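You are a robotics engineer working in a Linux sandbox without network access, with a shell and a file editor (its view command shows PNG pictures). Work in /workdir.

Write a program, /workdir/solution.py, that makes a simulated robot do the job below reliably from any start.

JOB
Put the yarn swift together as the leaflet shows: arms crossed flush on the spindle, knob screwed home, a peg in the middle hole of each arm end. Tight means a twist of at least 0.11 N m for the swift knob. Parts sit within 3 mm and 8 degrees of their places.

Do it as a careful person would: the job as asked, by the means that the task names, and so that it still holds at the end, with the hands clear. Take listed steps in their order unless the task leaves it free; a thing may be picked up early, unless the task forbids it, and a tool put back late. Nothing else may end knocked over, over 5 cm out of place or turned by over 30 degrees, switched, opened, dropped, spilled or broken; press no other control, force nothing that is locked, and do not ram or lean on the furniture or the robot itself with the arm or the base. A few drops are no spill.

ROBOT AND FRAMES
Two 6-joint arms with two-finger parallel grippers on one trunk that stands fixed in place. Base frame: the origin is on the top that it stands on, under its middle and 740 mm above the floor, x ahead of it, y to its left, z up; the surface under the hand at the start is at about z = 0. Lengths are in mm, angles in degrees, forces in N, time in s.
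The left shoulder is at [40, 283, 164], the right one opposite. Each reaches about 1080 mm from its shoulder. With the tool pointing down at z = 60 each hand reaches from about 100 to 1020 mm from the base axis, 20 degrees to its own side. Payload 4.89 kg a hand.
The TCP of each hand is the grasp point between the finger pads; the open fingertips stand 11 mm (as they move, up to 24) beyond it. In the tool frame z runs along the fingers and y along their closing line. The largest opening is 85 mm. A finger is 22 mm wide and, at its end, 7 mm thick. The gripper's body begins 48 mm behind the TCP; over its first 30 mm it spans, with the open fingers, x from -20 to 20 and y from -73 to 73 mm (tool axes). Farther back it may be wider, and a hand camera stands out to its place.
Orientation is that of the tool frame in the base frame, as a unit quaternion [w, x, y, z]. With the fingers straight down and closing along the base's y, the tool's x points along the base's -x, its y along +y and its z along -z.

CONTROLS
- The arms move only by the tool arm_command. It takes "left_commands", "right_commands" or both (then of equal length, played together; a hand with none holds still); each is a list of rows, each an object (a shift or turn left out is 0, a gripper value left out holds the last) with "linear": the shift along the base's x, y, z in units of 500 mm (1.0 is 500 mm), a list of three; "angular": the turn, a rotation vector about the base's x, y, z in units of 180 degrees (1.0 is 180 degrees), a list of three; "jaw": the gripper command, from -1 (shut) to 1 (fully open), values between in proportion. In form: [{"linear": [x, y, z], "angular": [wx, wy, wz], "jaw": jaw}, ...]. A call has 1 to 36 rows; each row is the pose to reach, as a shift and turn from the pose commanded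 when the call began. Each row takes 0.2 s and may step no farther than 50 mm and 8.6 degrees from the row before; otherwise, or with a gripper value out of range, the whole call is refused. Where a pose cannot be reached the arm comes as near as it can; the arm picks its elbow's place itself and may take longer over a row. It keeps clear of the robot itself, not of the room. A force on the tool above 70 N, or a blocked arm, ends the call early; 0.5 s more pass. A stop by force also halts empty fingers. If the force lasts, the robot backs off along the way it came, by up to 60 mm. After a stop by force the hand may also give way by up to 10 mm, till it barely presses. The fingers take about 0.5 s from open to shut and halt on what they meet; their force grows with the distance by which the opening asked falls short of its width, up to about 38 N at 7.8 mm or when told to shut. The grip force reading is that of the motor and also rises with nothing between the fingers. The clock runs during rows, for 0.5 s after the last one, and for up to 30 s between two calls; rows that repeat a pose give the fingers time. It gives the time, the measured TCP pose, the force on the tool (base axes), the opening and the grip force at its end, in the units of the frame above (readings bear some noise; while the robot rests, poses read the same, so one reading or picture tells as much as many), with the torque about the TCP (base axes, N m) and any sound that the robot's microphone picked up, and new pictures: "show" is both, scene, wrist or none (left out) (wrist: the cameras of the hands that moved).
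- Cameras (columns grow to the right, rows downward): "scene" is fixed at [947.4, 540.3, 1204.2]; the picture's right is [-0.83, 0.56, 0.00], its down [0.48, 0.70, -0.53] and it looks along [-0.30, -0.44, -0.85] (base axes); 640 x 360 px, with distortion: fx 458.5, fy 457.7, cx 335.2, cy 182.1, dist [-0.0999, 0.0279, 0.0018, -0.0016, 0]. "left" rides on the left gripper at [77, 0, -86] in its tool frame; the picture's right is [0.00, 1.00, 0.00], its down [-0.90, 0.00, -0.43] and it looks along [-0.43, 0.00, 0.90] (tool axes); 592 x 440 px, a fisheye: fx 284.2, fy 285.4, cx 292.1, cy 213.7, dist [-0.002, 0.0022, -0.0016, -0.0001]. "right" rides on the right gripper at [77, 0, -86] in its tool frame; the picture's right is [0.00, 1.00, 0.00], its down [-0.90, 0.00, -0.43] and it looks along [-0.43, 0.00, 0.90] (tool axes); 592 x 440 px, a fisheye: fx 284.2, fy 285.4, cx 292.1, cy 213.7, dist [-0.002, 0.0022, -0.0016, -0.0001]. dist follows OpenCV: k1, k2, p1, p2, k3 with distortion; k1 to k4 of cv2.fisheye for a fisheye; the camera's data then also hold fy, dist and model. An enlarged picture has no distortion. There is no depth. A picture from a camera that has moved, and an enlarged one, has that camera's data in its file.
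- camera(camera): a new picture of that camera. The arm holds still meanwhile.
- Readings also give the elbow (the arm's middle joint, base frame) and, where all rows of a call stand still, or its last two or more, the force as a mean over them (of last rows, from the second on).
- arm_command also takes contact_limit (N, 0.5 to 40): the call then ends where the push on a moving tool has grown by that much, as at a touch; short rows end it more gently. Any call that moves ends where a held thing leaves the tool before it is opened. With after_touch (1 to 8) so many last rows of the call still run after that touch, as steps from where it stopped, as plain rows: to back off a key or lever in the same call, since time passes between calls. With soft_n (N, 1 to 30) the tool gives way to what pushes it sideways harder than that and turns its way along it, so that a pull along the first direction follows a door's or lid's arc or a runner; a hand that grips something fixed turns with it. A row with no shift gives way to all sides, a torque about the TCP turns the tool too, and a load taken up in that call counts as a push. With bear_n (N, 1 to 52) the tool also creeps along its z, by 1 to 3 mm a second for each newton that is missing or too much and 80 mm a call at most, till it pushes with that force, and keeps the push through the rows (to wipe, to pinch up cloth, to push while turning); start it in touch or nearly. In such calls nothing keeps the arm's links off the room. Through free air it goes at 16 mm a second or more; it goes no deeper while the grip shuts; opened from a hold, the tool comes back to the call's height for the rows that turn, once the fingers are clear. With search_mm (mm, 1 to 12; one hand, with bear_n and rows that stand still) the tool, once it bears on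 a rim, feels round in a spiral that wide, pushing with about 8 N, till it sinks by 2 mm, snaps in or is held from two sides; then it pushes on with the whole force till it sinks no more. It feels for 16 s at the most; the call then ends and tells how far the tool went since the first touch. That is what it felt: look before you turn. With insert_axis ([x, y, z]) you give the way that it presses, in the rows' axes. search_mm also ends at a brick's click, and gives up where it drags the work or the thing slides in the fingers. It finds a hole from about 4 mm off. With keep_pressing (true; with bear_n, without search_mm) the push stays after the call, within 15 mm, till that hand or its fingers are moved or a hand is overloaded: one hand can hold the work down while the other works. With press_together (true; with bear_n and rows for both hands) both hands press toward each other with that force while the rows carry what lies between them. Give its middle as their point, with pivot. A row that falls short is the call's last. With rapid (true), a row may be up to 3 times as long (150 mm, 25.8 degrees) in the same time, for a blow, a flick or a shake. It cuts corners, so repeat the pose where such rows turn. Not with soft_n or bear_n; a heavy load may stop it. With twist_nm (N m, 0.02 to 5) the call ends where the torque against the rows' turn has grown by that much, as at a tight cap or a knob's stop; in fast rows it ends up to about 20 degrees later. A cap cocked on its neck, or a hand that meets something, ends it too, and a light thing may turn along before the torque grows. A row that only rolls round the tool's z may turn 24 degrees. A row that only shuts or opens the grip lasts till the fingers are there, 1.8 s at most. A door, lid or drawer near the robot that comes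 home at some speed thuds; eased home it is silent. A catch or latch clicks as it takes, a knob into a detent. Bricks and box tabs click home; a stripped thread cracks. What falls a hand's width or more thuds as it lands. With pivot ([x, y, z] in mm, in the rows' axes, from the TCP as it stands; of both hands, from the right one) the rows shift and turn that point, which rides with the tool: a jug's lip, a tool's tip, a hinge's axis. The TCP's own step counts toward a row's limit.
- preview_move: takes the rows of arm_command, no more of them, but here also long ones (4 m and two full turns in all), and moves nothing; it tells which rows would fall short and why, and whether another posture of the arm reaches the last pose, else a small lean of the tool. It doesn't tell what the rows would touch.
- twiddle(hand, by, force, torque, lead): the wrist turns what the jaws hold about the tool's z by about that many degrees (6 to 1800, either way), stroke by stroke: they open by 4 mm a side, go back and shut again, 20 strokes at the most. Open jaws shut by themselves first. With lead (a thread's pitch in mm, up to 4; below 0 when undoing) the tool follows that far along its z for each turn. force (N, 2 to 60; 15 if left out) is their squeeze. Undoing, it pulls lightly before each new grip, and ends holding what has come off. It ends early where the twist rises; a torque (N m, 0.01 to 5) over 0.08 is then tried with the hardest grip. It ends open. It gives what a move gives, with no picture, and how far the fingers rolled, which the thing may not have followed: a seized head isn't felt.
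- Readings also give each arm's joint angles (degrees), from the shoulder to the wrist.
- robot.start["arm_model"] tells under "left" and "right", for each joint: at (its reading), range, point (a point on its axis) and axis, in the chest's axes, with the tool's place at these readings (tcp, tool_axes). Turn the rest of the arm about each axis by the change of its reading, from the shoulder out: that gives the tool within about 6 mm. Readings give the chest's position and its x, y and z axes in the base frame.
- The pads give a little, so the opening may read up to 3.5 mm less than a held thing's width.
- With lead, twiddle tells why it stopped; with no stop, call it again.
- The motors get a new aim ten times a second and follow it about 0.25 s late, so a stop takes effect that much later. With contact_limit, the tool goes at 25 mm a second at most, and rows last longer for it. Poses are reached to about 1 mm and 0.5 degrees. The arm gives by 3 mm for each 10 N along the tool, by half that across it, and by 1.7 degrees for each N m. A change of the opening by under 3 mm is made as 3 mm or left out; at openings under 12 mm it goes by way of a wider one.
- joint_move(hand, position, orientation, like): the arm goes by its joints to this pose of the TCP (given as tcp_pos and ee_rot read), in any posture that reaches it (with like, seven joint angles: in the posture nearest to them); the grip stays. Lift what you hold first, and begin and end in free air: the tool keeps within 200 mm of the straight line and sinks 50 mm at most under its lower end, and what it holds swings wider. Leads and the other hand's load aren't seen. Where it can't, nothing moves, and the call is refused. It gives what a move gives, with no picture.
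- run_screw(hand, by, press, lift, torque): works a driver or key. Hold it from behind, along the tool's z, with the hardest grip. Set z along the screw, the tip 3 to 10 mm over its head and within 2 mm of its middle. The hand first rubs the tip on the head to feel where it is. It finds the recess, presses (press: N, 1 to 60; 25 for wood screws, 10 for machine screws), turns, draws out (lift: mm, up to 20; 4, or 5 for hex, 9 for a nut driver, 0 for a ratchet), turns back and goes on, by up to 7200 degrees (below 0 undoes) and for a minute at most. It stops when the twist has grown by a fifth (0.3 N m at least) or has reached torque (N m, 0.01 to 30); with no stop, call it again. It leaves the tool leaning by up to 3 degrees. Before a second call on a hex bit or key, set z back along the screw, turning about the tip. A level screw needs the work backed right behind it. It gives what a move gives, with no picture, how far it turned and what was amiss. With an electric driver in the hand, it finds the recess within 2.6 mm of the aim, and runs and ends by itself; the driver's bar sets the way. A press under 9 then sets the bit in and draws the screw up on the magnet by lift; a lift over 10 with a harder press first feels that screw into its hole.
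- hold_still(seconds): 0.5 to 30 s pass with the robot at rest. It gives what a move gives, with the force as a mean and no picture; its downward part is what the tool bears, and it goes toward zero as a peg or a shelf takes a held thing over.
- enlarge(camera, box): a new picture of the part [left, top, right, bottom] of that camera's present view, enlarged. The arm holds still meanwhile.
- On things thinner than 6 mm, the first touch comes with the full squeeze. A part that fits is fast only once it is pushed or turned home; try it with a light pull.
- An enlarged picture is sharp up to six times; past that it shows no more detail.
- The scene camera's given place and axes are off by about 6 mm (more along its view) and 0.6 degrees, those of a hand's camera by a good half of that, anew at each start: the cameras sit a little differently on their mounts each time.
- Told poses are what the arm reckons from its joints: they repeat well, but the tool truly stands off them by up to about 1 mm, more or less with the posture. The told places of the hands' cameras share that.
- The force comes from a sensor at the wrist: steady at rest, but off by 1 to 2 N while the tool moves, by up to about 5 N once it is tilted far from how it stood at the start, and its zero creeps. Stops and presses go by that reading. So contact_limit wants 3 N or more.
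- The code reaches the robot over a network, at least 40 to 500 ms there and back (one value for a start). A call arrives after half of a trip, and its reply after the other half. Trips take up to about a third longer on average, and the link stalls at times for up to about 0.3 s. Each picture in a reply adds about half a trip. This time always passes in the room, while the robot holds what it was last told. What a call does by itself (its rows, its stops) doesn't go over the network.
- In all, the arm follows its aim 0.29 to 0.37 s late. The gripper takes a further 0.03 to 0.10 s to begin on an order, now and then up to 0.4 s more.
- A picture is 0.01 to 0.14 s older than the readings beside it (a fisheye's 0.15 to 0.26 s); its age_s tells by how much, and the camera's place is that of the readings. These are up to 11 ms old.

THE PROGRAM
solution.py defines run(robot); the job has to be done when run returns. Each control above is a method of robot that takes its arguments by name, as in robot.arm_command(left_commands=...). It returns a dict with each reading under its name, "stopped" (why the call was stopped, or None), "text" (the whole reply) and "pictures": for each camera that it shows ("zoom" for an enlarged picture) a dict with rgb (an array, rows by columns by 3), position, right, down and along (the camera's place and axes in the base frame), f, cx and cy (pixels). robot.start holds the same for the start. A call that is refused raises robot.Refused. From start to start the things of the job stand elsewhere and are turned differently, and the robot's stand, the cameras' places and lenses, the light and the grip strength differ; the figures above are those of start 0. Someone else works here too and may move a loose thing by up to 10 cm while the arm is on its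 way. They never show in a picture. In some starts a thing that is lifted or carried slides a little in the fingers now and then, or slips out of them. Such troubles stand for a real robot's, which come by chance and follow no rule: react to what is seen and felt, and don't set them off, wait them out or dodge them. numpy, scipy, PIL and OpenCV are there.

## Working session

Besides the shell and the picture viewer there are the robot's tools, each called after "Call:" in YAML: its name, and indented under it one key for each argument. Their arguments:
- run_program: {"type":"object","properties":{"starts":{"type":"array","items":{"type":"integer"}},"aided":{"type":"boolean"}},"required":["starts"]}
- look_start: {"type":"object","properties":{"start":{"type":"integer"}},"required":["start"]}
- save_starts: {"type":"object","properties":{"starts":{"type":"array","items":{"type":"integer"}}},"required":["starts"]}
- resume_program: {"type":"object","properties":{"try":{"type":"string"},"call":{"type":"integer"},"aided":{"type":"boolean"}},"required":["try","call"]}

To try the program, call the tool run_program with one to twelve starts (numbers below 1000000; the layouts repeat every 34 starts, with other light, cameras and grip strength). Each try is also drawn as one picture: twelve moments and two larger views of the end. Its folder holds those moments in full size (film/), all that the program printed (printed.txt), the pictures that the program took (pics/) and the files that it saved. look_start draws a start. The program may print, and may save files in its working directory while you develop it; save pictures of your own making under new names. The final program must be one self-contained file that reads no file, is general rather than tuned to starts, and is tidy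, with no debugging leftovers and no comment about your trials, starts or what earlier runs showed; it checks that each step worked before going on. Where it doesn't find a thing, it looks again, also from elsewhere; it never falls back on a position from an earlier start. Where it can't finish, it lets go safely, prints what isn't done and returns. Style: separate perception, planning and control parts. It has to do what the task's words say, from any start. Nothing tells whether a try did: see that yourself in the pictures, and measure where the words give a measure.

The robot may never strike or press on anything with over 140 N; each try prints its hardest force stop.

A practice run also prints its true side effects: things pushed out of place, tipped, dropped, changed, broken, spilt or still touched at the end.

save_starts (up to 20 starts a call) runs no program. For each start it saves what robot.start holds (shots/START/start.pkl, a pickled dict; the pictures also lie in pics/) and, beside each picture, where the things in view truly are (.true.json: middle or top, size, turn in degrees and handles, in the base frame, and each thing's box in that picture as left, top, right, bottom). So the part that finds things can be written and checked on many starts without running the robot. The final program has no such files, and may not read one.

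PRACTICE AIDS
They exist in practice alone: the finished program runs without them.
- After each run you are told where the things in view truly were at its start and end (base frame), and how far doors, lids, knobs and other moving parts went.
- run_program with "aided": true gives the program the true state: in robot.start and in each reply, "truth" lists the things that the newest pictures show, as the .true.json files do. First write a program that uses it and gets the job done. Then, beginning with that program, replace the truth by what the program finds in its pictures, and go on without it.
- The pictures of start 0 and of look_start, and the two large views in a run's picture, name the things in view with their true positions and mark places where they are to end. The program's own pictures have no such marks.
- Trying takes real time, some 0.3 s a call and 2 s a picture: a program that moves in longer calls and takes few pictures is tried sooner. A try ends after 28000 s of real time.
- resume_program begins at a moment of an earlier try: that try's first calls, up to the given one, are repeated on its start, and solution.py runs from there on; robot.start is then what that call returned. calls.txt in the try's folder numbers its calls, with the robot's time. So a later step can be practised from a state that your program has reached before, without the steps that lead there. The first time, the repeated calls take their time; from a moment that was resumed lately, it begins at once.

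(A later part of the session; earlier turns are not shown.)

```bash
cd /workdir && sed -n 421,900p src/b_see.py
```

```text
        if top.sum() < 3000:
            raise Setback("the table top is not in sight")
        x, y = np.moveaxis(self.GRID, -1, 0)
        columns, rows = top.sum(axis=0) > 25, top.sum(axis=1) > 25
        slope, level = siegelslopes(np.where(top, x, 0).max(axis=0)[columns], y[0, columns])
        margins = [x - x.min(), level + slope * y - x]
        for outward in (y + slope * x, -y - slope * x):
            margins.append(np.percentile(np.where(top, outward, -np.inf).max(axis=1)[rows], 85) - outward)
        self.inland = np.maximum(np.min(margins, axis=0), 0).astype(np.float32)

    def layer(self, colour, height, floor=0.0):
        """How much each cell looks like this colour at this height. The floor looks like wood, so
        cells that are seen against it count only by the given share."""
        points = np.dstack([self.GRID, np.full(self.GRID.shape[:2], height)])
        total = weight = 0
        for view in self.views:
            pixels = view.project(points)
            seen = view.clear(pixels)
            behind = view.eye + (points - view.eye) * view.eye[2] / (view.eye[2] - height)
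            on_table = self.edge_distance(behind) > 0 if height else True
            total = total + seen * np.where(on_table, 1.0, floor) * sample(view.likeness[colour], pixels)
            weight = weight + seen
        return total / np.maximum(weight, 1e-3)

    def read(self, image, points):
        cells = (points[..., :2] - self.GRID[0, 0]) / self.CELL
        return map_coordinates(image, np.moveaxis(cells, -1, 0), order=1)

    def edge_distance(self, points):
        """How far inside the table's edge these points lie; 0 beyond it."""
        return self.read(self.inland, points)

    def best_place(self, image, pattern, radius, headings):
        """The score and the pose at which a pattern fits an image best. The pattern maps points
        to the region that should be filled and the region that should be empty."""
        span = np.arange(-radius, radius + 1, self.CELL)
        patch = np.stack(np.meshgrid(span, span, [0.0], indexing="ij"), axis=-1)[:, :, 0]
        best = (-np.inf, None)
        for angle in headings:
            filled, empty = pattern(patch @ turn(UP * angle))
            kernel = (filled / filled.sum() - 0.5 * empty / empty.sum()).astype(np.float32)
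            score = cv2.filter2D(image, -1, kernel, borderType=cv2.BORDER_CONSTANT)
            cell = np.unravel_index(score.argmax(), score.shape)
            if score[cell] > best[0]:
                best = (score[cell], pose((*self.GRID[cell], 0)) @ spin(angle))
        return best

    def stand(self):
        def cross(points):
            distance = STAND.distance(points + 11 * UP)
            return distance < -3, (distance > 8) & (distance < 26)

        score, frame = self.best_place(self.layer("wood", 22), cross, 140, range(0, 90, 3))
        return frame if score > 0.62 else None

    def cross_heading(self, stand, shapes):
        """Which way the first of these arms points on the stand, up to half a turn."""
        ends = np.array(list(product(np.r_[-172:-119:8, 120:173:8], (-10, 0, 10), [0])))
        points = np.array([carry(pose(stand.position) @ spin(angle), ends) for angle in range(180)])
        scores = [self.read(self.layer(shape.colours[0], ARM_SEAT + 6), points).mean(axis=1) for shape in shapes]
        return np.argmax(sum(np.roll(score, 90 * i) for i, score in enumerate(scores)))

    def arm(self, shape):
        def bar(points):
            along, across = np.abs(points[..., 0]), np.abs(points[..., 1])
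            ends = (along > 186) & (along < 204) & (across < 14)
            return (along < 176) & (across < 9), ends | ((along < 180) & (across > 24) & (across < 34))

        score, frame, top = max(
            ((*self.best_place(self.layer(shape.colours[0], top, 0.6), bar, 204, range(-90, 90, 3)), top)
             for top in (18, 34, 52)), key=lambda found: found[0])
        return Body(shape, shifted(frame, UP * max(9, top - 7))) if score > 0.5 else None

    def leaflet(self):
        def foot(points):
            x, y = points[..., 0], np.abs(points[..., 1])
            behind = (x > -15) & (x < -1)
            return behind & (y < 210), ((x > 1) & (x < 15) & (y < 210)) | (behind & (y > 214) & (y < 250))

        paper = (self.layer("white", 0) - self.layer("blue", 0)) * (self.GRID[..., 0] < 450)
        score, frame = self.best_place(paper, foot, 252, range(-36, 37, 2))
        return Body(LEAFLET, frame) if score > 0.6 else None

    def boards(self):
        green = (self.layer("green", BOARD_TOP) > 0.45).astype(np.uint8)
        green = cv2.morphologyEx(green, cv2.MORPH_OPEN, np.ones((3, 3)))
        green = cv2.morphologyEx(green, cv2.MORPH_CLOSE, np.ones((13, 13)))
        boards = []
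        for patch in cv2.findContours(green, cv2.RETR_EXTERNAL, cv2.CHAIN_APPROX_SIMPLE)[0]:
            centre, size, angle = cv2.minAreaRect(self.GRID[patch[:, 0, 1], patch[:, 0, 0]].astype(np.float32))
            if min(size) > 60:
                block = Block(UP * BOARD_TOP / 2, np.r_[np.add(size, self.CELL), BOARD_TOP] / 2)
                boards.append(Body(Shape("board", [block]), pose((*centre, 0)) @ spin(angle)))
        return boards

    def colour_at(self, points, colours):
        """For each view, how much each row of points looks like one of these colours."""
        return np.array([sum(sample(view.likeness[colour], view.project(points)) for colour in colours).mean(axis=1)
                         for view in self.views])

    def head_sightings(self, peg):
        """Whether a peg's red head shows, in each view that has a clear sight of its place."""
        head = peg.middle + circle(6) * 4
        redness = self.colour_at(head[None], [RED])[:, 0]
        return [red > 0.5 for red, view in zip(redness, self.views) if view.commands(head)]

    def red_spots(self):
        """The middles of red things, found where the views agree, the plainest first."""
        depths = [cv2.distanceTransform(((view.likeness[RED] > 0.5) * view.unhidden).astype(np.uint8), cv2.DIST_L2, 5)
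                  for view in self.views]
        spots = []
        for view, depth in zip(self.views, depths):
            depth = cv2.GaussianBlur(depth, (0, 0), 1)
            peaks = np.argwhere((depth == cv2.dilate(depth, np.ones((7, 7)))) & (depth > 1.2))[:, ::-1]
            for ray in view.rays(peaks):
                points = view.eye + np.outer((np.arange(4, 140, 2.0) - view.eye[2]) / min(ray[2], -1e-3), ray)
                radii = [sample(image, other.project(points)[None])[0] / other.focal[0]
                         * norm(points - other.eye, axis=1) for other, image in zip(self.views, depths)]
                merit_along = np.sqrt(np.prod(radii, axis=0)) * (self.edge_distance(points) > 0)
                if merit_along.max() > 4.5:
                    spots.append((merit_along.max(), points[merit_along > 0.9 * merit_along.max()].mean(axis=0)))
        return [point for _, point in sorted(spots, key=lambda spot: -spot[0])]

    def red_part(self, spot):
        """The knob or the peg whose red head is at this spot, if it is either."""
        ring = np.array([circle(16) * 12.5 @ turn(swing(UP, view.eye - spot)).T + spot for view in self.views])
        if np.diagonal(self.colour_at(ring, [RED])).min() > 0.62:
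            return Body(KNOB, pose(spot - KNOB.middle))
        axes = np.vstack([[UP]] + [circle(48) * np.cos(rise) + UP * np.sin(rise)
                                   for rise in np.radians([0, -12, 12, 25, 40, 55, 70, 82])])
        axes = axes[spot[2] - 90 * axes[:, 2] > -8]
        shafts = spot - axes[:, None] * np.arange(14, 78, 6.0)[:, None]
        score = self.colour_at(shafts, [PALE, RED]).mean(axis=0) + 0.15 * (axes[:, 2] == 1)
        for view in self.views:
            aside = unit(np.cross(axes, view.eye - spot))[:, None] * 14
            flanks = view.project(np.concatenate([shafts + aside, shafts - aside], axis=1))
            score -= 0.15 * sample(view.likeness[PALE], flanks).mean(axis=1)
        if score.max() > 0.5:
            return Body(PEG, pose(spot, turn(swing(UP, axes[score.argmax()]))) @ pose(-PEG.middle))
        return None

    def red_parts(self, known):
        """The knob and the pegs that are not among the known bodies."""
        parts = []
        for spot in self.red_spots():
            taken = [body for body in known + parts if body.shape in (KNOB, PEG, LEAFLET)]
            explained = all(any(body.meets(view.eye, unit(spot - view.eye)[None])[0] for body in taken)
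                            for view in self.views)
            if not explained and all(body.distance(spot) > 5 for body in taken):
                part = self.red_part(spot)
                parts += [part] if part else []
        return parts
```

```bash
cd /workdir && cat src/c_plan.py
```

```text
# ======================================================================================
# Planning: postures, clearances, grasps, routes and places to put things
# ======================================================================================

HOVER = 60.0             # the hand takes its last look this far before a grasp
PLAYS = (16, 8)          # the jaws come this much wider than the part, with ample and with scant room
ARM_GRIP = 31.0          # an arm is held this far from its hole, which faces the camera
STROKE = 12.0            # shut fingers draw a part this far at a time; a rolling one goes half as far
OUT_OF_REACH = 250.0     # the cost of a part that has to be put down for the other hand
TRUNK_FRONT = 245.0      # a load keeps ahead of this x, clear of the robot's shoulders
STEEPEST = 56.0          # the tool leans no farther from straight down
NEARBY = np.array([70, 70, 70, 25, 25, 40])      # the step within which two tool poses are much the same

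# A way to take a part: the width that the jaws meet, the opening that they come with, and whether
# the part can be mounted as it is held.
Grasp = namedtuple("Grasp", "hand tool width opening direct")
# A way to hold a part on a level top: the part's tilt, and how far the hand then reaches below it.
Hold = namedtuple("Hold", "cost tool tilt sag")
Limbs = namedtuple("Limbs", "column upper fore wrist")


class Seat(namedtuple("Seat", "base offset entry")):
    """Where a part belongs on another body, and how far above that the two first meet."""

    @property
    def pose(self):
        return self.base.pose @ self.offset

    def miss(self, part):
        """How far a part is off this seat: sideways, upward and in tilt."""
        gap = part.position - self.pose[:3, 3]
        return norm(gap[:2]), gap[2], angle_between(part.axis, self.pose[:3, 2])


class Linkage:
    """The joints of one arm, from the model that the robot tells."""

    def __init__(self, model, chest):
        self.used = used = np.ptp(model["range"], axis=1) > 0
        self.rest, self.limits = np.array(model["at"])[used], np.array(model["range"])[used]
        self.points = carry(chest, model["point"])[used]
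        self.axes = np.array(model["axis"])[used] @ chest[:3, :3].T
        self.tool = chest @ pose(model["tcp"], np.transpose(model["tool_axes"]))

    def forward(self, joints):
        frame, points, axes = np.eye(4), [], []
        for angle, point, axis in zip(joints - self.rest, self.points, self.axes):
            points.append(carry(frame, point))
            axes.append(frame[:3, :3] @ axis)
            frame = frame @ motion(np.r_[0, 0, 0, axis * angle], point)
        return np.array(points), np.array(axes), frame @ self.tool

    def solve(self, target, margin=6.0):
        """The joint angles for a tool pose in the arm's usual posture, or None."""
        joints = self.rest.copy()
        for _ in range(40):
            points, axes, tool = self.forward(joints)
            error = difference(target, tool) * [1, 1, 1, 4, 4, 4]
            if norm(error) < 0.5:
                joints[-1] = wrapped(joints[-1])
                within = (joints > self.limits[:, 0] + margin) & (joints < self.limits[:, 1] - margin)
                return joints if within.all() else None
            rates = np.c_[np.radians(np.cross(axes, tool[:3, 3] - points)), 4 * axes]
            step = np.linalg.solve(rates @ rates.T + 0.05 * np.eye(6), rates @ error)
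            joints += step * min(1, 30 / np.abs(step).max())
        return None

    def winding(self, joints):
        """Roughly the tool's turn about the vertical, counted on past half a turn."""
        return joints[0] * self.axes[0, 2] + joints[-1] * self.axes[-1, 2]

    def roll_room(self, joints):
        """How far the wrist can still roll clockwise and anticlockwise, seen from above."""
        low, high = np.sort((self.limits[-1] - joints[-1]) * np.sign(self.axes[-1, 2]))
        return -low, high

    def limbs(self, joints):
        """Rows of middles and radii of the spheres that fill the arm, from its foot to the flange."""
        points, axes, tool = self.forward(joints)
        elbow = points[2] + axes[1] * np.dot(points[1] - points[2], axes[1])

        def tube(radius, *corners):
            return np.vstack([np.linspace(np.r_[start, radius], np.r_[end, radius], int(norm(end - start) / 25) + 2)
                              for start, end in zip(corners, corners[1:])])

        return Limbs(tube(57, points[0] * [1, 1, 0], np.r_[points[0][:2], points[1][2]], points[1]),
                     tube(57, points[1], elbow), tube(45, points[2], points[3]),
                     tube(48, *points[3:], carry(tool, -UP * 120)))


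def gap_between(spheres, others):
    return (norm(spheres[:, None, :3] - others[:, :3], axis=2) - spheres[:, None, 3] - others[:, 3]).min()


def clearance(points, obstacles):
    """The least distance of these points from the obstacles."""
    return min([body.distance(points).min(initial=np.inf) for body in obstacles], default=np.inf)


def footprint_distance(boards, points):
    """How far outside the boards these points lie, seen from above; below 0 inside one."""
    gaps = [(np.abs(board.local(points)) - board.shape.blocks[0].half)[..., :2].max(axis=-1) for board in boards]
    return np.min(gaps + [np.full(points.shape[:-1], 99.0)], axis=0)


def shortfall(room, wanted):
    return np.maximum(0.0, wanted - room)


def backed(tool, distance):
    return tool @ pose(-UP * distance)


def lean_of(tool):
    return angle_between(tool[:3, 2], -UP)


def hand_points(tool, openings):
    return carry(tool, np.vstack([gripper_cloud(round(opening)) for opening in openings]))


def hand_cost(tool, openings, obstacles):
    """What speaks against the hand standing at this pose and drawing back from it."""
    points = hand_points(tool, openings)
    if points[:, 2].min() < 0.8:
        return np.inf
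    near = [body for body in obstacles if body.distance(tool[:3, 3]) < 260]
    fingers = points[:, 2] < tool[2, 3] + 35
    boards = [body for body in near if body.shape.name == "board"]
    others = [body for body in near if body not in boards]
    floor = min(points[:, 2].min(), clearance(points, boards))
    swept = np.vstack([points - tool[:3, 2] * back for back in (0, 15, 35, HOVER)])
    room = clearance(swept, others)
    if min(floor - 0.8, room + 2) < 0:
        return np.inf
    return (6 * shortfall(floor, 2.5) + 12 * shortfall(room, 4) + shortfall(room, 20)
            + 0.3 * shortfall(clearance(points[~fingers], others), 40))


def limb_room(spheres, obstacles):
    """How far these spheres keep from the obstacles and the table."""
    gaps = [body.distance(spheres[:, :3]) for body in obstacles] + [spheres[:, 2]]
    return (np.min(gaps, axis=0) - spheres[:, 3]).min()


def much_like(tool, others):
    """How many of the other tool poses are much the same as this one."""
    return sum(norm(difference(tool, other) / NEARBY) < 1 for other in others)


def posture_cost(hand, tool, obstacles):
    """What speaks against the arm's posture for this tool pose. A steep upper arm may nudge the
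    leaflet along; a stretched one would bear down on it."""
    joints = hand.linkage.solve(tool)
    if joints is None or abs(joints[4]) > 140 or much_like(tool, hand.barred):
        return np.inf
    limbs = hand.linkage.limbs(joints)
    outer = np.vstack([limbs.fore, limbs.wrist])
    upper_room, room = limb_room(limbs.upper, obstacles), limb_room(outer, obstacles)
    steep = angle_between(limbs.upper[-1, :3] - limbs.upper[0, :3], UP) < 36
    folded = gap_between(limbs.wrist, np.vstack([limbs.column, limbs.upper]))
    if room < 10 or (upper_room < 10 and not steep) or folded < 45 or limbs.wrist[:, 0].min() < 110:
        return np.inf
    apart = gap_between(np.vstack([limbs.upper, outer]), hand.neighbour)
    return (4 * max(shortfall(upper_room, 8 if steep else 25), shortfall(room, 25)) + 2 * shortfall(folded, 110)
            + 3 * shortfall(apart, 40) + 0.03 * abs(joints[-1]) + 0.5 * shortfall(170 - abs(joints[-1]), 15)
            + 0.1 * abs(joints[0]))


def approach_cost(hand, tool, obstacles, distance=HOVER):
    """What speaks against the arm's postures at this tool pose and this far before it."""
    return max(posture_cost(hand, backed(tool, back), obstacles) for back in (0, distance))


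def reach_cost(hand, point, obstacles):
    """What speaks against this hand pointing straight down at a point."""
    return min(posture_cost(hand, pose(point) @ spin(yaw) @ pose(rotation=TOOL_DOWN), obstacles) for yaw in (-60, 60))


def cheapest(options, further_cost, usual=0.0):
    """The best of (cost, option) pairs once a further cost, dearer to work out, is added. Options
    that could only win with a further cost below the usual one are not tried."""
    best_cost, best = np.inf, None
    for cost, option in sorted(options, key=lambda pair: pair[0]):
        if cost + usual >= best_cost:
            break
        cost += further_cost(option)
        if cost < best_cost:
            best_cost, best = cost, option
    return best


def tool_at(point, closing, pointing, depth, width):
    """The tool pose at which the fingertips reach this deep beyond a point."""
    closing = unit(closing - pointing * np.dot(closing, pointing))
    rotation = np.column_stack([np.cross(closing, pointing), closing, pointing])
    return pose(point + pointing * (depth - fingertip(width)), rotation)


def arm_grips(arm):
    """Ways to hold an arm as (cost, tool pose, width, direct). One that lies upside down is best
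    held well off its middle, which leaves the fingers room to roll it over at the edge of a board."""
    along, across, top = arm.pose[:3, :3].T
    faces = ((top, 28.0, 5.0), (-top, 28.0, 5.0), (across, 18.0, -3.0), (-across, 18.0, -3.0))
    upper, width, depth = max(faces, key=lambda face: face[0][2])
    best = 105.0 if np.dot(upper, top) < -0.5 else ARM_GRIP
    for side, offset, less in product((-1, 1), (ARM_GRIP, 42.0, 60.0, 75.0, 90.0, 105.0), (0.0, 3.0)):
        ahead = along * side
        tool = tool_at(arm.position - ahead * offset, np.cross(-upper, ahead), -upper, depth - less, width)
        direct = upper is top and offset < 50
        yield abs(offset - best) + 3 * less + 100 * (not direct), tool, width, direct


def sight_point(part, tool, height):
    """Where the camera is aimed at a part: this high on a peg, and near the fingers on an arm."""
    if part.shape in ARMS:
        along = part.local(carry(tool, AHEAD * ARM_GRIP))[0]
        return carry(part.pose, AHEAD * np.sign(along) * shortfall(15, abs(along)))
    return carry(part.pose, UP * height) if part.shape is PEG else part.middle


def turned_grips(part):
    """Ways to hold a knob or a peg as (cost, tool pose, width, direct)."""
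    shape, lean = part.shape, angle_between(part.axis, UP)
    if lean < STEEPEST:
        # A slanted hold on a peg's head brings the wrist nearer to the shoulder for a far seat.
        depth, slants = (5.5, [0]) if shape is KNOB else (15.0, [0, 20, 35])
        for closing, slant in product(circle(24) @ part.pose[:3, :3].T, slants):
            tool = tool_at(part.middle, closing, turn(closing * -slant) @ -part.axis, depth, shape.width)
            yield 1.2 * slant, tool, shape.width, True
    if 8 < lean < 172:
        closings = [unit(np.cross(part.axis, UP)) * side for side in (-1, 1)]
    else:
        closings = circle(16) if shape is KNOB else []
    for closing, pitch in product(closings, range(-55, 56, 10)):
        pointing = turn(closing * pitch) @ -UP
        askew = angle_between(pointing, -part.axis)
        if shape is KNOB:
            for depth in (2.0, 4.0, 6.0):
                yield 100 - 2 * depth, tool_at(part.middle, closing, pointing, depth, shape.width), shape.width, False
        elif 30 < askew < 150:
            # The lowest corner of the pads reaches this far beyond the peg's axis.
            for height, corner in product((36, 48, 62), (4.5, 6.2, 9.0)):
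                depth = (corner - 11 * abs(np.cos(np.radians(askew)))) / np.sin(np.radians(askew))
                tool = tool_at(carry(part.pose, UP * height), closing, pointing, depth, SHAFT)
                direct, hidden = askew < STEEPEST and height > 45, np.dot(tool[:3, 0], part.axis) > 0
                cost = 52 - 3 * corner + 0.5 * (62 - height)
                yield cost + (abs(askew - 45) + 30 * hidden if direct else 120), tool, SHAFT, direct


def resting_cost(shape, tilt, drop):
    """How far from ready for mounting a part comes to lie if it is let go at this tilt and height.
    An arm rolls back as it drops off the lower finger."""
    if shape in ARMS:
        tilt = tilt + 2 * drop
        return np.select([tilt < 50, tilt < 119], [0.2 * tilt, 70 + 3 * shortfall(110, tilt)], 400) + 4 * drop
    if shape is KNOB:
        return (1.5 * tilt if tilt < 22 else 60 + 2 * abs(tilt - 90) if abs(tilt - 90) < 13 else 200.0) + 4 * drop
    return abs(tilt - 90) + 4 * drop


def resting_holds(shape, grip, width):
    """The best ways to hold a part on a level top, its middle over the origin, and last the way with
    the tool upright. The grip is the part's pose in the tool frame."""
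    holds = []
    for lean in range(-69, 70, 3):
        tool = pose(rotation=TOOL_DOWN @ turn((AHEAD if shape in ARMS else LEFT) * lean))
        if shape in ARMS:
            along = (tool @ grip)[:3, 0]
            tool = pose(rotation=turn(swing(along, along * [1, 1, 0]))) @ tool
        part = Body(shape, tool @ grip)
        tool = shifted(tool, -np.r_[part.middle[:2], part.cloud[:, 2].min()])
        sag = shortfall(hand_points(tool, (width, width + 11))[:, 2].min(), 1.2)
        tilt = angle_between(part.axis, UP)
        cost = resting_cost(shape, tilt, shortfall(BOARD_TOP * (shape in ARMS), sag)) + 0.05 * abs(lean) + 0.1 * sag
        holds.append(Hold(cost, tool, tilt, sag))
    return sorted(holds, key=lambda hold: hold.cost)[:3] + [holds[len(holds) // 2]]


def plan_grasp(part, hands, seats, obstacles):
    """The best grasp of a part that goes to one of these seats, if there is room for any; hands maps
    each hand to the cost of choosing it. A grasp that has failed more than once grows dearer."""
    known = {}

    def mounting_cost(hand, grip):
        kind = (hand, *np.round(5 * grip[:3, 2]), round(grip[0, 0]) * (part.shape in ARMS))
        if kind not in known:
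            yaws = [0] if part.shape in ARMS else range(0, 360, 45)
            known[kind] = min([cost + posture_cost(hand, seat.pose @ spin(yaw) @ inv(grip), obstacles)
                               for (cost, seat), yaw in product(seats, yaws)] + [OUT_OF_REACH])
        return known[kind]

    def further_cost(grasp):
        cost, grip = hand_cost(grasp.tool, (grasp.width, grasp.opening), obstacles), inv(grasp.tool) @ part.pose
        cost += 30 * shortfall(1, much_like(grasp.tool, grasp.hand.tried))
        if cost < np.inf:
            cost += approach_cost(grasp.hand, grasp.tool, obstacles)
        if cost < np.inf and seats:
            cost += (mounting_cost(grasp.hand, grip) if grasp.direct
                     else resting_holds(part.shape, grip, grasp.width)[0].cost)
        return cost

    grips = arm_grips(part) if part.shape in ARMS else turned_grips(part)
    options = []
    for (cost, tool, width, direct), (hand, extra), play in product(grips, hands.items(), PLAYS):
        if lean_of(tool) <= STEEPEST:
            cost = cost + 0.2 * lean_of(tool) + extra + 5 * (PLAYS[0] - play)
            options.append((cost, Grasp(hand, tool, width, width + play, direct)))
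    return cheapest(options, further_cost)


def retaking_cost(part, hands, obstacles):
    """What speaks against taking a part up again. A lying knob or peg is taken slantwise from its top."""
    if part.shape in ARMS or abs(part.axis[2]) > 0.7:
        return min(extra + reach_cost(hand, part.middle + 20 * UP, obstacles) for hand, extra in hands.items())
    point = part.middle - part.axis * 28 * (part.shape is PEG)
    tool = tool_at(point, np.cross(UP, part.axis), unit(-UP - part.axis), -6.0, part.shape.width)
    cost = hand_cost(tool, [part.shape.width + PLAYS[0]], obstacles)
    if cost == np.inf:
        return cost
    return 2 * cost + min(extra + approach_cost(hand, tool, obstacles) for hand, extra in hands.items())


def plan_rest(hand, hands, chart, obstacles):
    """A tool pose for putting the load down on a free patch of the table or of a board, where one of
    the hands can take it up well. Fingers that reach lower than the load have to stand beside the
    board, or else the load drops the last bit."""
    shape, openings = hand.load.shape, (hand.opening, hand.opening + 11)
    boards = [body for body in obstacles if body.shape.name == "board"]
    others = [body for body in obstacles if body not in boards]
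    spots = chart.GRID[::5, ::5].reshape(-1, 2) @ AXES[:2]
    spots = spots[chart.edge_distance(spots) > 70]
    footing = -footprint_distance(boards, spots)
    on_board = footing > (60 if shape is PEG else 22)
    options = []
    for hold, angle in product(resting_holds(shape, hand.grip, hand.opening), range(0, 360, 15)):
        tool = spin(angle) @ hold.tool
        outline = spots[:, None] + carry(tool @ hand.grip, shape.cloud[::7]) * [1, 1, 0]
        points = hand_points(tool, openings)
        low = points[points[:, 2] < max(1.2, points[:, 2].min() + 1)][::3]
        overhang = footprint_distance(boards, spots[:, None] + low).min(axis=1) * on_board
        drop = np.where(overhang > 8, shortfall(BOARD_TOP, hold.sag), hold.sag)
        room = np.min([body.distance(outline + 14 * UP).min(axis=1) for body in others], axis=0)
        room = np.minimum(room, np.where(on_board, 50, footprint_distance(boards, outline).min(axis=1) + 12))
        inland = chart.edge_distance(outline).min(axis=1)
        costs = (resting_cost(shape, hold.tilt, drop) + norm(spots - hand.load.middle, axis=1) / 12
                 + abs(wrapped(heading(tool) - heading(hand.pose))) / 15 + shortfall(room, 65)
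                 + shortfall(inland, 70 if shape in ARMS else 110)
                 + (drop < hold.sag) * (shortfall(overhang, 22) + shortfall(footing, 35)))
        fits = (room > 28) & ((inland > 25) | (shape in ARMS)) & (outline[..., 0].min(axis=1) > TRUNK_FRONT)
        order = np.array([i for i in np.argsort(costs) if fits[i]], int)
        for i in order[np.unique(spots[order] // 80, axis=0, return_index=True)[1]]:
            options.append((costs[i], shifted(tool, spots[i] + UP * (drop[i] + BOARD_TOP * on_board[i]))))

    def further_cost(tool):
        cost = 2 * hand_cost(tool, openings, obstacles)
        if cost < np.inf:
            cost += approach_cost(hand, tool, obstacles, 45)
        if cost < np.inf:
            cost += retaking_cost(Body(shape, tool @ hand.grip), hands, obstacles) - min(hands.values())
        return cost

    tool = cheapest(options, further_cost, usual=30)
    if tool is None:
        raise Setback(f"there is no room to put the {shape.name} down")
    return tool


def plan_drag(part, hands, obstacles):
    """A hand, a tool pose that sets its shut fingers on top of a part, and the direction in which
    the part is drawn into the open."""
    cloud = part.cloud
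    beside = [body for body in obstacles if body.shape.name != "board" or cloud[:, 2].min() < BOARD_TOP - 4]
    column = np.vstack([cloud, cloud + 30 * UP])
    ways = circle(24)
    probes = ((cloud, 10), (cloud, 25), (column, 40))
    merits = [sum(min(clearance(points + way * step, beside), 25) for points, step in probes)
              - 6 * abs(np.dot(way, part.axis)) for way in ways]
    way = ways[np.argmax(merits)]
    point = part.middle + (part.pose[:3, 0] * ARM_GRIP if part.shape in ARMS else 0)
    top = cloud[norm((cloud - point)[:, :2], axis=1) < 18, 2].max() - point[2]
    options = []
    for lean, yaw in product([0 * UP, *circle(8) * 15, *circle(8) * 30], range(0, 360, 30)):
        rotation = turn(lean) @ spin(yaw)[:3, :3] @ TOOL_DOWN
        tool = backed(pose(point, rotation), top + fingertip(0))
        cost = max(hand_cost(shifted(tool, way * step + 3 * UP), [0], obstacles) for step in (0, 2 * STROKE))
        options += [(cost + norm(lean) + extra, (hand, tool, way)) for hand, extra in hands.items() if cost < np.inf]
    return cheapest(options, lambda drag: approach_cost(drag[0], drag[1], obstacles))


def sweeps_clear(stand, arms, angle, obstacles):
    """Whether the arms can be turned about the spindle by this angle without running into anything."""
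    cloud = np.vstack([arm.cloud for arm in arms])
    swept = [carry(motion(np.r_[0, 0, 0, UP * part], stand.position), cloud) for part in np.linspace(0, angle, 16)]
    return clearance(np.vstack(swept), obstacles) > min(3, clearance(cloud, obstacles) - 0.3)


def free_seats(shape, stand, placed):
    """The seats that the next part of this shape may take, each with a cost."""
    if shape is PALE_ARM:
        entry = SPINDLE_TOP - ARM_SEAT + 9
        return [(4 * abs(wrapped(angle, 90)), Seat(stand, pose(UP * ARM_SEAT) @ spin(angle), entry))
                for angle in range(0, 360, 15)]
    if shape is DARK_ARM:
        return [(0.0, Seat(placed[0], spin(angle), SPINDLE_TOP - ARM_SEAT)) for angle in (-90, 90)]
    if shape is KNOB:
        return [(0.0, Seat(stand, pose(UP * KNOB_START), SPINDLE_TOP - KNOB_START))]
    seats = [Seat(arm, pose((side * HOLE_PLACES[1], 0, 9 - PIN_LENGTH)), PIN_LENGTH)
             for arm in placed[:2] for side in (-1, 1)]
    return [(0.0, seat) for seat in seats if all(seat.miss(body)[0] > 20 for body in placed)]


def plan_mount(hand, seats, obstacles):
    """The seat for the load, turned so that the hand stands well at it."""
    part, options = hand.load, []
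    loose = [body for body in obstacles if body.shape not in (STAND, *ARMS) and body.shape.name != "board"]
    for cost, seat in seats:
        if part.shape in ARMS:
            cross = np.vstack([carry(seat.pose @ spin(angle), part.shape.cloud) for angle in (0, 90)])
            options.append((cost + 30 * shortfall(clearance(cross, loose), 6), seat))
            continue
        for angle in range(0, 360, 10):
            turned = seat._replace(offset=seat.offset @ spin(angle))
            facing = (turned.pose @ inv(hand.grip))[:3, 0]
            awkward = 25 * abs(np.dot(facing, seat.base.pose[:3, 0])) - 0.15 * norm(seat.pose[:3, 3] - part.position)
            options.append((cost + 100 + awkward * (part.shape is PEG), turned))

    def further_cost(seat):
        tool = seat.pose @ inv(hand.grip)
        cost = posture_cost(hand, tool, obstacles)
        if cost < np.inf and part.shape is KNOB:
            cost += hand.linkage.roll_room(hand.linkage.solve(tool))[1] / 4
        if cost < np.inf:
            cost += hand_cost(tool, (hand.opening, hand.opening + 10), obstacles)
        return cost + norm(turn_vector(tool[:3, :3] @ hand.pose[:3, :3].T)) / 30

    seat = cheapest(options, further_cost)
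    if seat is None:
        raise Setback(f"the {part.shape.name} cannot be mounted as it is held")
    return seat


def plan_views(target, hands, obstacles):
    """A hand and two tool poses from which its camera sees a point from two sides."""
    options = [(extra + abs(offset) / 6, (hand, [pose((target[0] + 25, target[1] + offset + side, 205), TOOL_DOWN)
                                                for side in (-55, 55)]))
               for hand, extra in hands.items() for offset in range(-270, 271, 45)]
    views = cheapest(options, lambda option: max(posture_cost(option[0], tool, obstacles) for tool in option[1]))
    if views is None:
        raise Setback("neither hand can look there")
    return views


def nudged(leaflet, hand):
    """Where the leaflet stands after the arm, in its present posture, has pushed it ahead."""
    spheres = hand.linkage.limbs(hand.joints).upper
    aside = leaflet.local(spheres[0, :3])[1]
    step = np.r_[AHEAD, 0, 0, -np.degrees(aside / LEAFLET.gyration ** 2)]
    for push in range(0, 80, 3):
        place = Body(LEAFLET, leaflet.pose @ motion(step * push, LEAFLET.middle))
        if (place.distance(spheres[:, :3]) > spheres[:, 3]).all():
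            return place.pose
    return leaflet.pose


def leaflet_drift(leaflet, home):
    """How far the leaflet's middle stands ahead of where it stood, and by how much it is turned."""
    middle = carry(inv(home) @ leaflet.pose, LEAFLET.middle)
    return middle[0] - LEAFLET.middle[0], heading(inv(home) @ leaflet.pose)


def plan_push(leaflet, home, hands, obstacles):
    """A hand and the first and last tool pose for pushing the leaflet home with shut fingers. A push
    off its middle turns it back as well."""
    ahead, turned = leaflet_drift(leaflet, home)
    best = np.clip(-np.radians(turned) * LEAFLET.gyration ** 2 / ahead, -150, 150)
    options = []
    for aside, yaw, lean in product(best + np.arange(-60, 61, 20), range(0, 360, 30), (0, 12, 25)):
        rotation = turn(LEFT * lean) @ turn(UP * yaw) @ TOOL_DOWN
        ends = [frame @ backed(pose((gap, aside, 13), rotation), fingertip(0))
                for frame, gap in ((leaflet.pose, 18), (home, 3))]
        cost = abs(aside - best) + hand_cost(ends[0], [0], obstacles + [leaflet])
        options += [(cost + extra, (hand, *ends)) for hand, extra in hands.items()]
    push = cheapest(options, lambda push: posture_cost(push[0], push[1], obstacles + [leaflet])
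                    + posture_cost(push[0], push[2], obstacles + [Body(LEAFLET, home)]))
    if push is None:
        raise Setback("there is no room to push the leaflet back")
    return push


def line(start, end, stride, degrees=7.0):
    """Poses along the straight way from one pose to another, the first left out."""
    step = difference(end, start)
    count = int(max(norm(step[:3]) / stride, norm(step[3:]) / degrees)) + 1
    return [motion(step * (i + 1) / count, start[:3, 3]) @ start for i in range(count)]


def lean_and_turn(tool):
    lean = swing(-UP, tool[:3, 2])
    return lean, heading(turn(-lean) @ tool[:3, :3] @ TOOL_DOWN)


def passable(hand, tools, obstacles):
    """Whether the hand, its load and its wrist keep clear of everything at all these poses."""
    cloud = gripper_cloud(round(hand.opening))
    if hand.load:
        cloud = np.vstack([cloud, carry(hand.grip, hand.load.shape.cloud)])
    points = np.vstack([carry(tool, cloud) for tool in tools])
    low = points[points[:, 2] < 300]
    if points[:, 2].min() < 10 or any(clearance(low, [body]) < body.shape.berth for body in obstacles):
        return False
    postures = [joints for joints in map(hand.linkage.solve, tools[::4]) if joints is not None]
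    return all(limb_room(hand.linkage.limbs(joints).wrist, obstacles) > 8 for joints in postures)


def bulges(hand, straight):
    """Sideways offsets for a straight way. A load is carried round a tall thing rather than over it,
    but not out toward the table's edge, unless it would come too near the robot."""
    arch = np.sin(np.linspace(0, np.pi, len(straight)))[:, None]
    if not hand.load:
        return [arch * 0 * UP]
    places = straight[:, :3, 3]
    rears = np.array([carry(tool @ hand.grip, hand.load.shape.cloud)[:, 0].min() for tool in straight])
    forward = min((shortfall(rears, TRUNK_FRONT) / np.maximum(arch[:, 0], 0.5)).max(), 150.0)
    if forward > 0:
        return [arch * forward * AHEAD]
    aside = np.cross(UP, places[-1] - places[0])
    offsets = [arch * aside * size / max(1, norm(aside) / 400) for size in (0, -0.15, 0.15, -0.3, 0.3)]
    return [offset for offset in offsets
            if (places + offset)[:, 0].max() < places[:, 0].max() + 15 and (rears + offset[:, 0]).min() >= TRUNK_FRONT]


def route(hand, goal, obstacles, stride):
    """Poses that lead to the goal: up, over and down, no higher than the obstacles make it needful."""
    start, joints = hand.pose, hand.linkage.solve(goal, margin=1.0)
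    if joints is None:
        raise Setback("a pose is out of reach")
    (lean, yaw), (end_lean, end_yaw) = lean_and_turn(start), lean_and_turn(goal)
    about = hand.linkage.winding(joints) - hand.linkage.winding(hand.joints)
    sweep = about + wrapped(end_yaw - yaw - about)
    shift = goal[:3, 3] - start[:3, 3]
    count = int(max(norm(shift) / stride, np.hypot(sweep, norm(end_lean - lean)) / 6.8)) + 1
    straight = np.array([pose(start[:3, 3] + shift * share,
                              turn(lean + (end_lean - lean) * share) @ turn(UP * (yaw + sweep * share)) @ TOOL_DOWN)
                         for share in np.linspace(0, 1, 2 * count + 1)])
    levels = np.arange(min(straight[:, 2, 3].min(), 320), 420, 10)
    ways = product(levels, bulges(hand, straight))
    for level, bulge in sorted(ways, key=lambda way: way[0] + 0.4 * np.abs(way[1]).max()):
        over = straight.copy()
        over[:, :3, 3] += bulge
        over[:, 2, 3] = np.maximum(over[:, 2, 3], level)
        if passable(hand, over, obstacles):
            break
    rise, sink = line(start, over[0], stride), line(over[-1], goal, stride)
    return rise + rise[-1:] * (len(rise) > 1) + list(over[2::2]) + [over[-1]] * (len(sink) > 1) + sink
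```

```bash
cd /workdir && sed -n 1,330p src/d_ctl.py
```

```text
# ======================================================================================
# Control: the hands, the skills and the job
# ======================================================================================

GIVE = 0.3               # mm that the arm yields for each N
PARK = (330, 245, 650)   # places of the left hand; those of the right hand mirror them
LOOKOUTS = [[(465, 235, 400), (465, 50, 400)], [(580, 260, 370), (510, 60, 370)]]
RUN_DOWN_TORQUE = 0.07   # N m at which the knob counts as run down
TIGHT_TORQUE = 0.2       # steady twist that is aimed at
LEAST_TORQUE = 0.135     # steady twist that will do where the fingers slip first
STOP_TORQUE = 0.24       # a single reading this high means that the knob has met its stop
LEAFLET_PLAY = 28.0      # a leaflet that the arms have nudged farther than this is pushed back
ORDER = [PALE_ARM, DARK_ARM, KNOB, PEG, PEG, PEG, PEG]
CROSS_PLAY = 6.0         # arms that stand farther than this from over the feet are turned back
TRIES = 16               # at each part
SEARCHES = 4             # of the whole table, before a part counts as lost


class Hand:
    """One arm with its gripper and camera. All moves are reckoned from the pose that it reads."""

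    def __init__(self, robot, side, readings):
        self.robot, self.side, self.readings = robot, side, readings
        chest = pose(readings["chest position"], np.transpose(readings["chest axes"]))
        self.linkage = Linkage(robot.start["arm_model"][side], chest)
        self.lens = robot.start["pictures"][side]
        self.camera_seat = inv(self.pose) @ camera_pose(self.lens)
        self.mount, self.gains = np.eye(4), 1.0
        self.mirror = np.array([1, 1 if side == "left" else -1, 1])
        self.neighbour, self.barred, self.tried, self.put_downs = None, [], [], 0
        self.load = self.grip = None
        self.gains = white_balance(self.view(self.lens))

    def read(self, name):
        return np.array(self.readings[f"{self.side}_{name}"], float)

    @property
    def pose(self):
        return pose(self.read("tcp_pos"), Rotation.from_quat(np.roll(self.read("ee_rot"), -1)).as_matrix())

    @property
    def joints(self):
        return self.read("joint angles")[self.linkage.used]

    @property
    def opening(self):
        return float(self.read("width"))

    @property
    def force(self):
        return self.read("mean force" if f"{self.side}_mean force" in self.readings else "contact_force")

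    @property
    def twist(self):
        return self.read("ft_torque")[2]

    def post(self, place):
        return pose(np.multiply(place, self.mirror), TOOL_DOWN)

    def send(self, poses, opening=None, **guards):
        """Run one call of poses; true if one of the given guards ended it."""
        steps = [difference(frame, self.pose) for frame in poses]
        rows = [{"linear": list(step[:3] / 500), "angular": list(step[3:] / 180)} for step in steps]
        if opening is not None:
            rows = [dict(row, jaw=float(np.clip(opening / 42.5 - 1, -1, 1))) for row in rows]
        before = self.opening
        reply = self.robot.arm_command(**{f"{self.side}_commands": rows}, **guards)
        self.readings.update(reply)
        if self.load:
            self.load.pose = self.pose @ self.grip
            if self.opening < min(before, self.load.shape.width) - 6 and self.opening < 10:
                name, self.load = self.load.shape.name, None
                raise Setback(f"the {name} slipped out of the fingers")
        if reply["stopped"] and not guards.keys() & {"contact_limit", "twist_nm", "bear_n"}:
            raise Setback(f"the {self.side} arm was stopped: {reply['stopped']}")
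        return bool(reply["stopped"])

    def follow(self, poses, opening=None, **guards):
        """Go through the poses and come to rest at the last; true if a guard stopped the hand."""
        while poses:
            turns = [norm(difference(frame, self.pose)[3:]) for frame in poses[:34]]
            count = next((i for i, angle in enumerate(turns) if angle > 150), len(turns))
            part, poses = poses[:count], poses[count:]
            if self.send(part + part[-1:] * (0 if poses else 2), opening, **guards):
                return True
            gap = difference(part[-1], self.pose)
            if norm(gap[:3]) > 7 or norm(gap[3:]) > 4:
                self.barred.append((part + poses)[-1])
                raise Setback(f"the {self.side} arm fell short of its aim")
            poses = line(self.pose, poses[0], 45, 8.2) + poses[1:] if poses else []
        return False

    def move(self, tool, stride=20.0, **guards):
        return self.follow(line(self.pose, tool, stride), **guards)

    def set_jaws(self, opening):
        self.send([self.pose] * 3, opening)

    def take(self, part, width, opening=0.0):
        """Shut the jaws on a part of this width."""
        self.set_jaws(opening)
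        if not width - 4.5 < self.opening < width + 2.5:
            found = self.opening
            self.set_jaws(max(width, found) + 10)
            raise Setback(f"the jaws shut to {found:.0f} mm on the {part.shape.name}")
        grip = inv(self.pose) @ part.pose
        self.load, self.grip = part, shifted(grip, -LEFT * carry(grip, part.shape.middle)[1] * (part.shape is not PEG))

    def let_go(self):
        self.load = None
        self.set_jaws(self.opening + 11)

    def bear(self, force, travel=0.0, search=None):
        """Creep straight down, about this far, till the hand bears this force; with a search
        width, feel round for a hole as well."""
        options = {"search_mm": search} if search else {}
        for rows in (int(travel / 3) + 9, 9, 9):
            self.send([self.pose] * min(rows, 36), bear_n=force, insert_axis=list(-UP), **options)
            if search or self.read("contact_force")[2] > 0.8 * force - 0.8:
                return

    def press(self, travel, force, free):
        """Push straight down in small steps till the hand bears this force more than in free air
        or has gone this far."""
        start = self.pose
        for _ in range(int(travel / 2) + 4):
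            missing, left = force - (self.force - free)[2], travel - (start[2, 3] - self.pose[2, 3])
            if missing < 0.6 or left < 0.3:
                break
            self.send([shifted(self.pose, -UP * np.clip(min(missing * GIVE * 1.2, left), 0.5, 3.2))] * 3)

    def ease_off(self, free):
        """Lift the hand till it hardly bears on anything."""
        for _ in range(3):
            push = self.force[2] - free[2]
            if push > 1.5:
                self.send([shifted(self.pose, UP * min((push - 0.5) * GIVE, 5))] * 3)

    def turn_about(self, pivot, angle, stride, lead=0.0, **guards):
        """Turn about a vertical line, rising by the lead for each turn; true if a guard stopped it."""
        count = int(abs(angle) / stride) + 1
        return self.follow([motion(np.r_[0, 0, lead * part / 360, 0, 0, part], pivot) @ self.pose
                            for part in np.linspace(0, angle, count + 1)[1:]], **guards)

    def view(self, picture):
        riders = [Body(gripper_shape(self.opening), self.pose)] + ([self.load] if self.load else [])
        return View(picture, camera_pose(picture) @ self.mount, riders, self.gains)

    def look(self, target=None, radius=0.0):
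        """A wide view, or an enlarged one of the ball of this radius round the target."""
        if target is None:
            return self.view(self.robot.camera(camera=self.side)["pictures"][self.side])
        wide = View(self.lens, self.pose @ self.camera_seat @ self.mount)
        half = int(np.clip(np.arctan(radius / norm(target - wide.eye)) * wide.focal[0], 40, 190))
        column, row = np.clip(wide.project(target), half, wide.size - half).astype(int).tolist()
        box = [column - half, row - half, column + half, row + half]
        return self.view(self.robot.enlarge(camera=self.side, box=box)["pictures"]["zoom"])


class Job:
    """The assembly: what is known of the table, and the steps that change it."""

    def __init__(self, robot):
        readings = dict(robot.start)
        self.robot = robot
        self.hands = [Hand(robot, side, readings) for side in ("left", "right")]
        for hand, other in zip(self.hands, self.hands[::-1]):
            hand.neighbour = np.vstack(other.linkage.limbs(other.linkage.solve(other.post(PARK))))
        self.hand = self.hands[1]
        self.chart = self.stand = self.leaflet = self.leaflet_home = None
        self.placed, self.loose, self.boards = [], [], []
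        self.last_seen, self.handled, self.vain_searches = {}, None, 0

    # ---- what stands on the table --------------------------------------------------

    @property
    def swift(self):
        return [self.stand] + self.placed if self.stand else []

    def things(self, but=None):
        everything = self.swift + self.loose + self.boards + [self.leaflet]
        return [body for body in everything if body not in (None, but, self.hand.load)]

    def hand_choice(self, shape=None):
        """The cost of working with each hand; with a shape, that of reaching its seat as well. A hand
        that keeps putting the part down gives way to the other."""
        costs = {hand: 8.0 * (hand is not self.hand) + 100.0 * shortfall(2, hand.put_downs) for hand in self.hands}
        if shape:
            seats = free_seats(shape, self.stand, self.placed)[:4]
            for hand in self.hands:
                places = [carry(seat.pose, shape.middle + 15 * UP) for _, seat in seats]
                costs[hand] += min([reach_cost(hand, place, self.things()) for place in places] + [OUT_OF_REACH])
        return costs

    def level_swift(self):
        level = pose(self.stand.position * [1, 1, 0]) @ spin(heading(self.stand.pose))
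        move_all(self.swift, level @ inv(self.stand.pose))

    def fit_swift(self, bodies, views, window):
        """Fit the swift or a part of it. The arms spin freely, so that their cross may have turned."""
        slack = (12, 12, 0.5, 0.15, 0.15, 5)
        match = fit(bodies, views, self.things(), slack, window)
        if len(bodies) > 1 and match.outline < 0.85:
            for group in (self.placed, [self.stand]):
                fit(group, views, self.things(), (0.01, 0.01, 0.01, 0.01, 0.01, 8), 2 * window)
            match = fit(bodies, views, self.things(), slack, 3)
        return match

    def refit_swift(self, views, bodies=None, window=6):
        """Fit the swift, or some bodies of it, anew; the rest goes along. True if it is there."""
        self.level_swift()
        bodies = bodies or self.swift
        before = {body: body.pose for body in self.swift}
        there = believable(self.fit_swift(bodies, views, window))
        move_all([body for body in self.swift if body not in bodies], bodies[0].pose @ inv(before[bodies[0]]))
        for body in () if there else self.swift:
            body.pose = before[body]
        return there

    def locate_swift(self):
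        frame = self.chart.stand()
        if frame is None:
            raise Setback("the stand is not in sight")
        self.stand = self.stand or Body(STAND, frame)
        frame = frame @ spin(90 * round(wrapped(heading(self.stand.pose) - heading(frame)) / 90))
        move_all(self.swift, frame @ inv(self.stand.pose))
        if self.placed:
            turned = self.chart.cross_heading(self.stand, ARMS[:len(self.placed)]) - heading(self.placed[0].pose)
            move_all(self.placed, frame @ spin(wrapped(turned, 180)) @ inv(frame))
            fit(self.placed, self.chart.views, [self.stand], (0.01, 0.01, 0.01, 0.01, 0.01, 8), 12)
            fit([self.stand], self.chart.views, self.placed, (0.01, 0.01, 0.01, 0.01, 0.01, 8), 12)
        self.fit_swift(self.swift, self.chart.views, 12)
        self.level_swift()

    def survey(self, hand, lookouts):
        """Look over the table from two places and note where everything is. Small parts that are
        out of sight from there are kept in mind."""
        self.employ(hand)
        views = []
        for tool in sorted(map(hand.post, lookouts), key=lambda tool: norm(tool[:3, 3] - hand.pose[:3, 3])):
            self.travel(tool)
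            views.append(hand.look())
        self.chart = Chart(views)
        self.leaflet = self.chart.leaflet() or self.leaflet
        if self.leaflet and self.leaflet_home is None:
            self.leaflet_home = self.leaflet.pose
        unseen = [body for body in self.loose if body.shape not in ARMS and body is not self.handled
                  and not all(view.commands(body.middle + 12 * circle(6)) for view in views)]
        self.boards, self.loose = self.chart.boards(), []
        self.locate_swift()
        settled = [body.shape for body in self.placed + [hand.load] if body]
        arms = [arm for arm in (self.chart.arm(shape) for shape in ARMS if shape not in settled) if arm]
        arms = [arm for arm in arms
                if fit([arm], views, self.swift, (15, 15, 12, 0.1, 4, 5), 14, arm.pose[:3, :3]).outline > 0.3]
        pegs = [Body(PEG, seat.pose) for _, seat in free_seats(PEG, self.stand, self.placed)]
        pegs = [peg for peg in pegs if min(self.chart.head_sightings(peg), default=False)]
        self.loose = arms + pegs + self.chart.red_parts(self.swift + pegs + [self.leaflet] * bool(self.leaflet))
        self.loose += [body for body in unseen if all(norm(body.middle - other.middle) > 25 for other in self.loose)]
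        self.last_seen.update({body.shape: body.position for body in self.loose})

    def calibrate(self, hand):
        """Find how this hand's camera sits, by looking at the stand from several sides."""
        for attempt in range(4):
            hand.mount = np.eye(4)
            try:
                self.survey(hand, LOOKOUTS[attempt % 2])
            except Setback as trouble:
                print(trouble)
                continue
            views = []
            for angle, back, height in ((0, 45, 215), (80, 30, 215), (-80, 30, 215), (0, 0, 125)):
                self.travel(pose(self.stand.position) @ spin(angle) @ pose((back, 0, height), TOOL_DOWN))
                views.append(hand.look(self.stand.position + 22 * UP, 125))
            mount, spread = mount_correction(views, self.stand)
            if spread < 1.5:
                hand.mount = mount
                return True
        raise Setback(f"the {hand.side} camera could not be set by the stand")

    def inspect(self, part):
        """Look at a part closely from two sides; gives the views if they show how it lies."""
        hand, tools = plan_views(part.middle, self.hand_choice(), self.things())
        self.employ(hand)
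        views = []
        for tool in sorted(tools, key=lambda tool: norm(tool[:3, 3] - hand.pose[:3, 3])):
            self.travel(tool)
            views.append(hand.look(part.cloud.mean(axis=0), {KNOB: 36, PEG: 65}.get(part.shape, 135)))
        return views if identify(part, views, self.chart.views, self.things(but=part)) else None

    def find(self, shape, attempt):
        """The next part of this shape and the close views that show how it lies, or None twice."""
        side = self.last_seen.get(shape, 0 * UP)[1]
        hands = sorted(self.hands, key=lambda hand: -hand.mirror[1] * side - 120 * (hand is self.hand))
        for hand, lookouts in product(hands, LOOKOUTS[::-1] if attempt % 2 else LOOKOUTS):
            self.survey(hand, lookouts)
            parts = sorted((body for body in self.loose if body.shape is shape),
                           key=lambda body: norm(body.position - self.stand.position))
            for part in np.roll(parts, -(attempt // 5)):
                views = self.inspect(part)
                if views:
                    return part, views
        return None, None

    # ---- moving about --------------------------------------------------------------

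    def travel(self, tool, opening=None):
        hand = self.hand
        hand.follow(route(hand, tool, self.things(), 25.0 if hand.load else 40.0), opening)

    def employ(self, hand):
        """Make this the working hand; the other waits high up at its own side."""
        if hand is not self.hand:
            self.travel(self.hand.post(PARK))
            self.hand = hand

    # ---- skills --------------------------------------------------------------------

    def track(self, part, window):
        """Look at a part that lies before the hand and note where it is now."""
        view = self.hand.look(sight_point(part, self.hand.pose, 65), 32 if part.shape is KNOB else 58)
        if not (self.refit_swift([view], window=window) if part in self.placed
                else believable_in([view], part, self.things(but=part), (10, 10, 0.8, 1.5, 1.5, 4), window)):
            raise Setback(f"the {part.shape.name} is no longer where it was")

    def pick(self, part, grasp):
        hold, hand = inv(part.pose) @ grasp.tool, grasp.hand
        hand.tried.append(grasp.tool)
        self.employ(hand)
```

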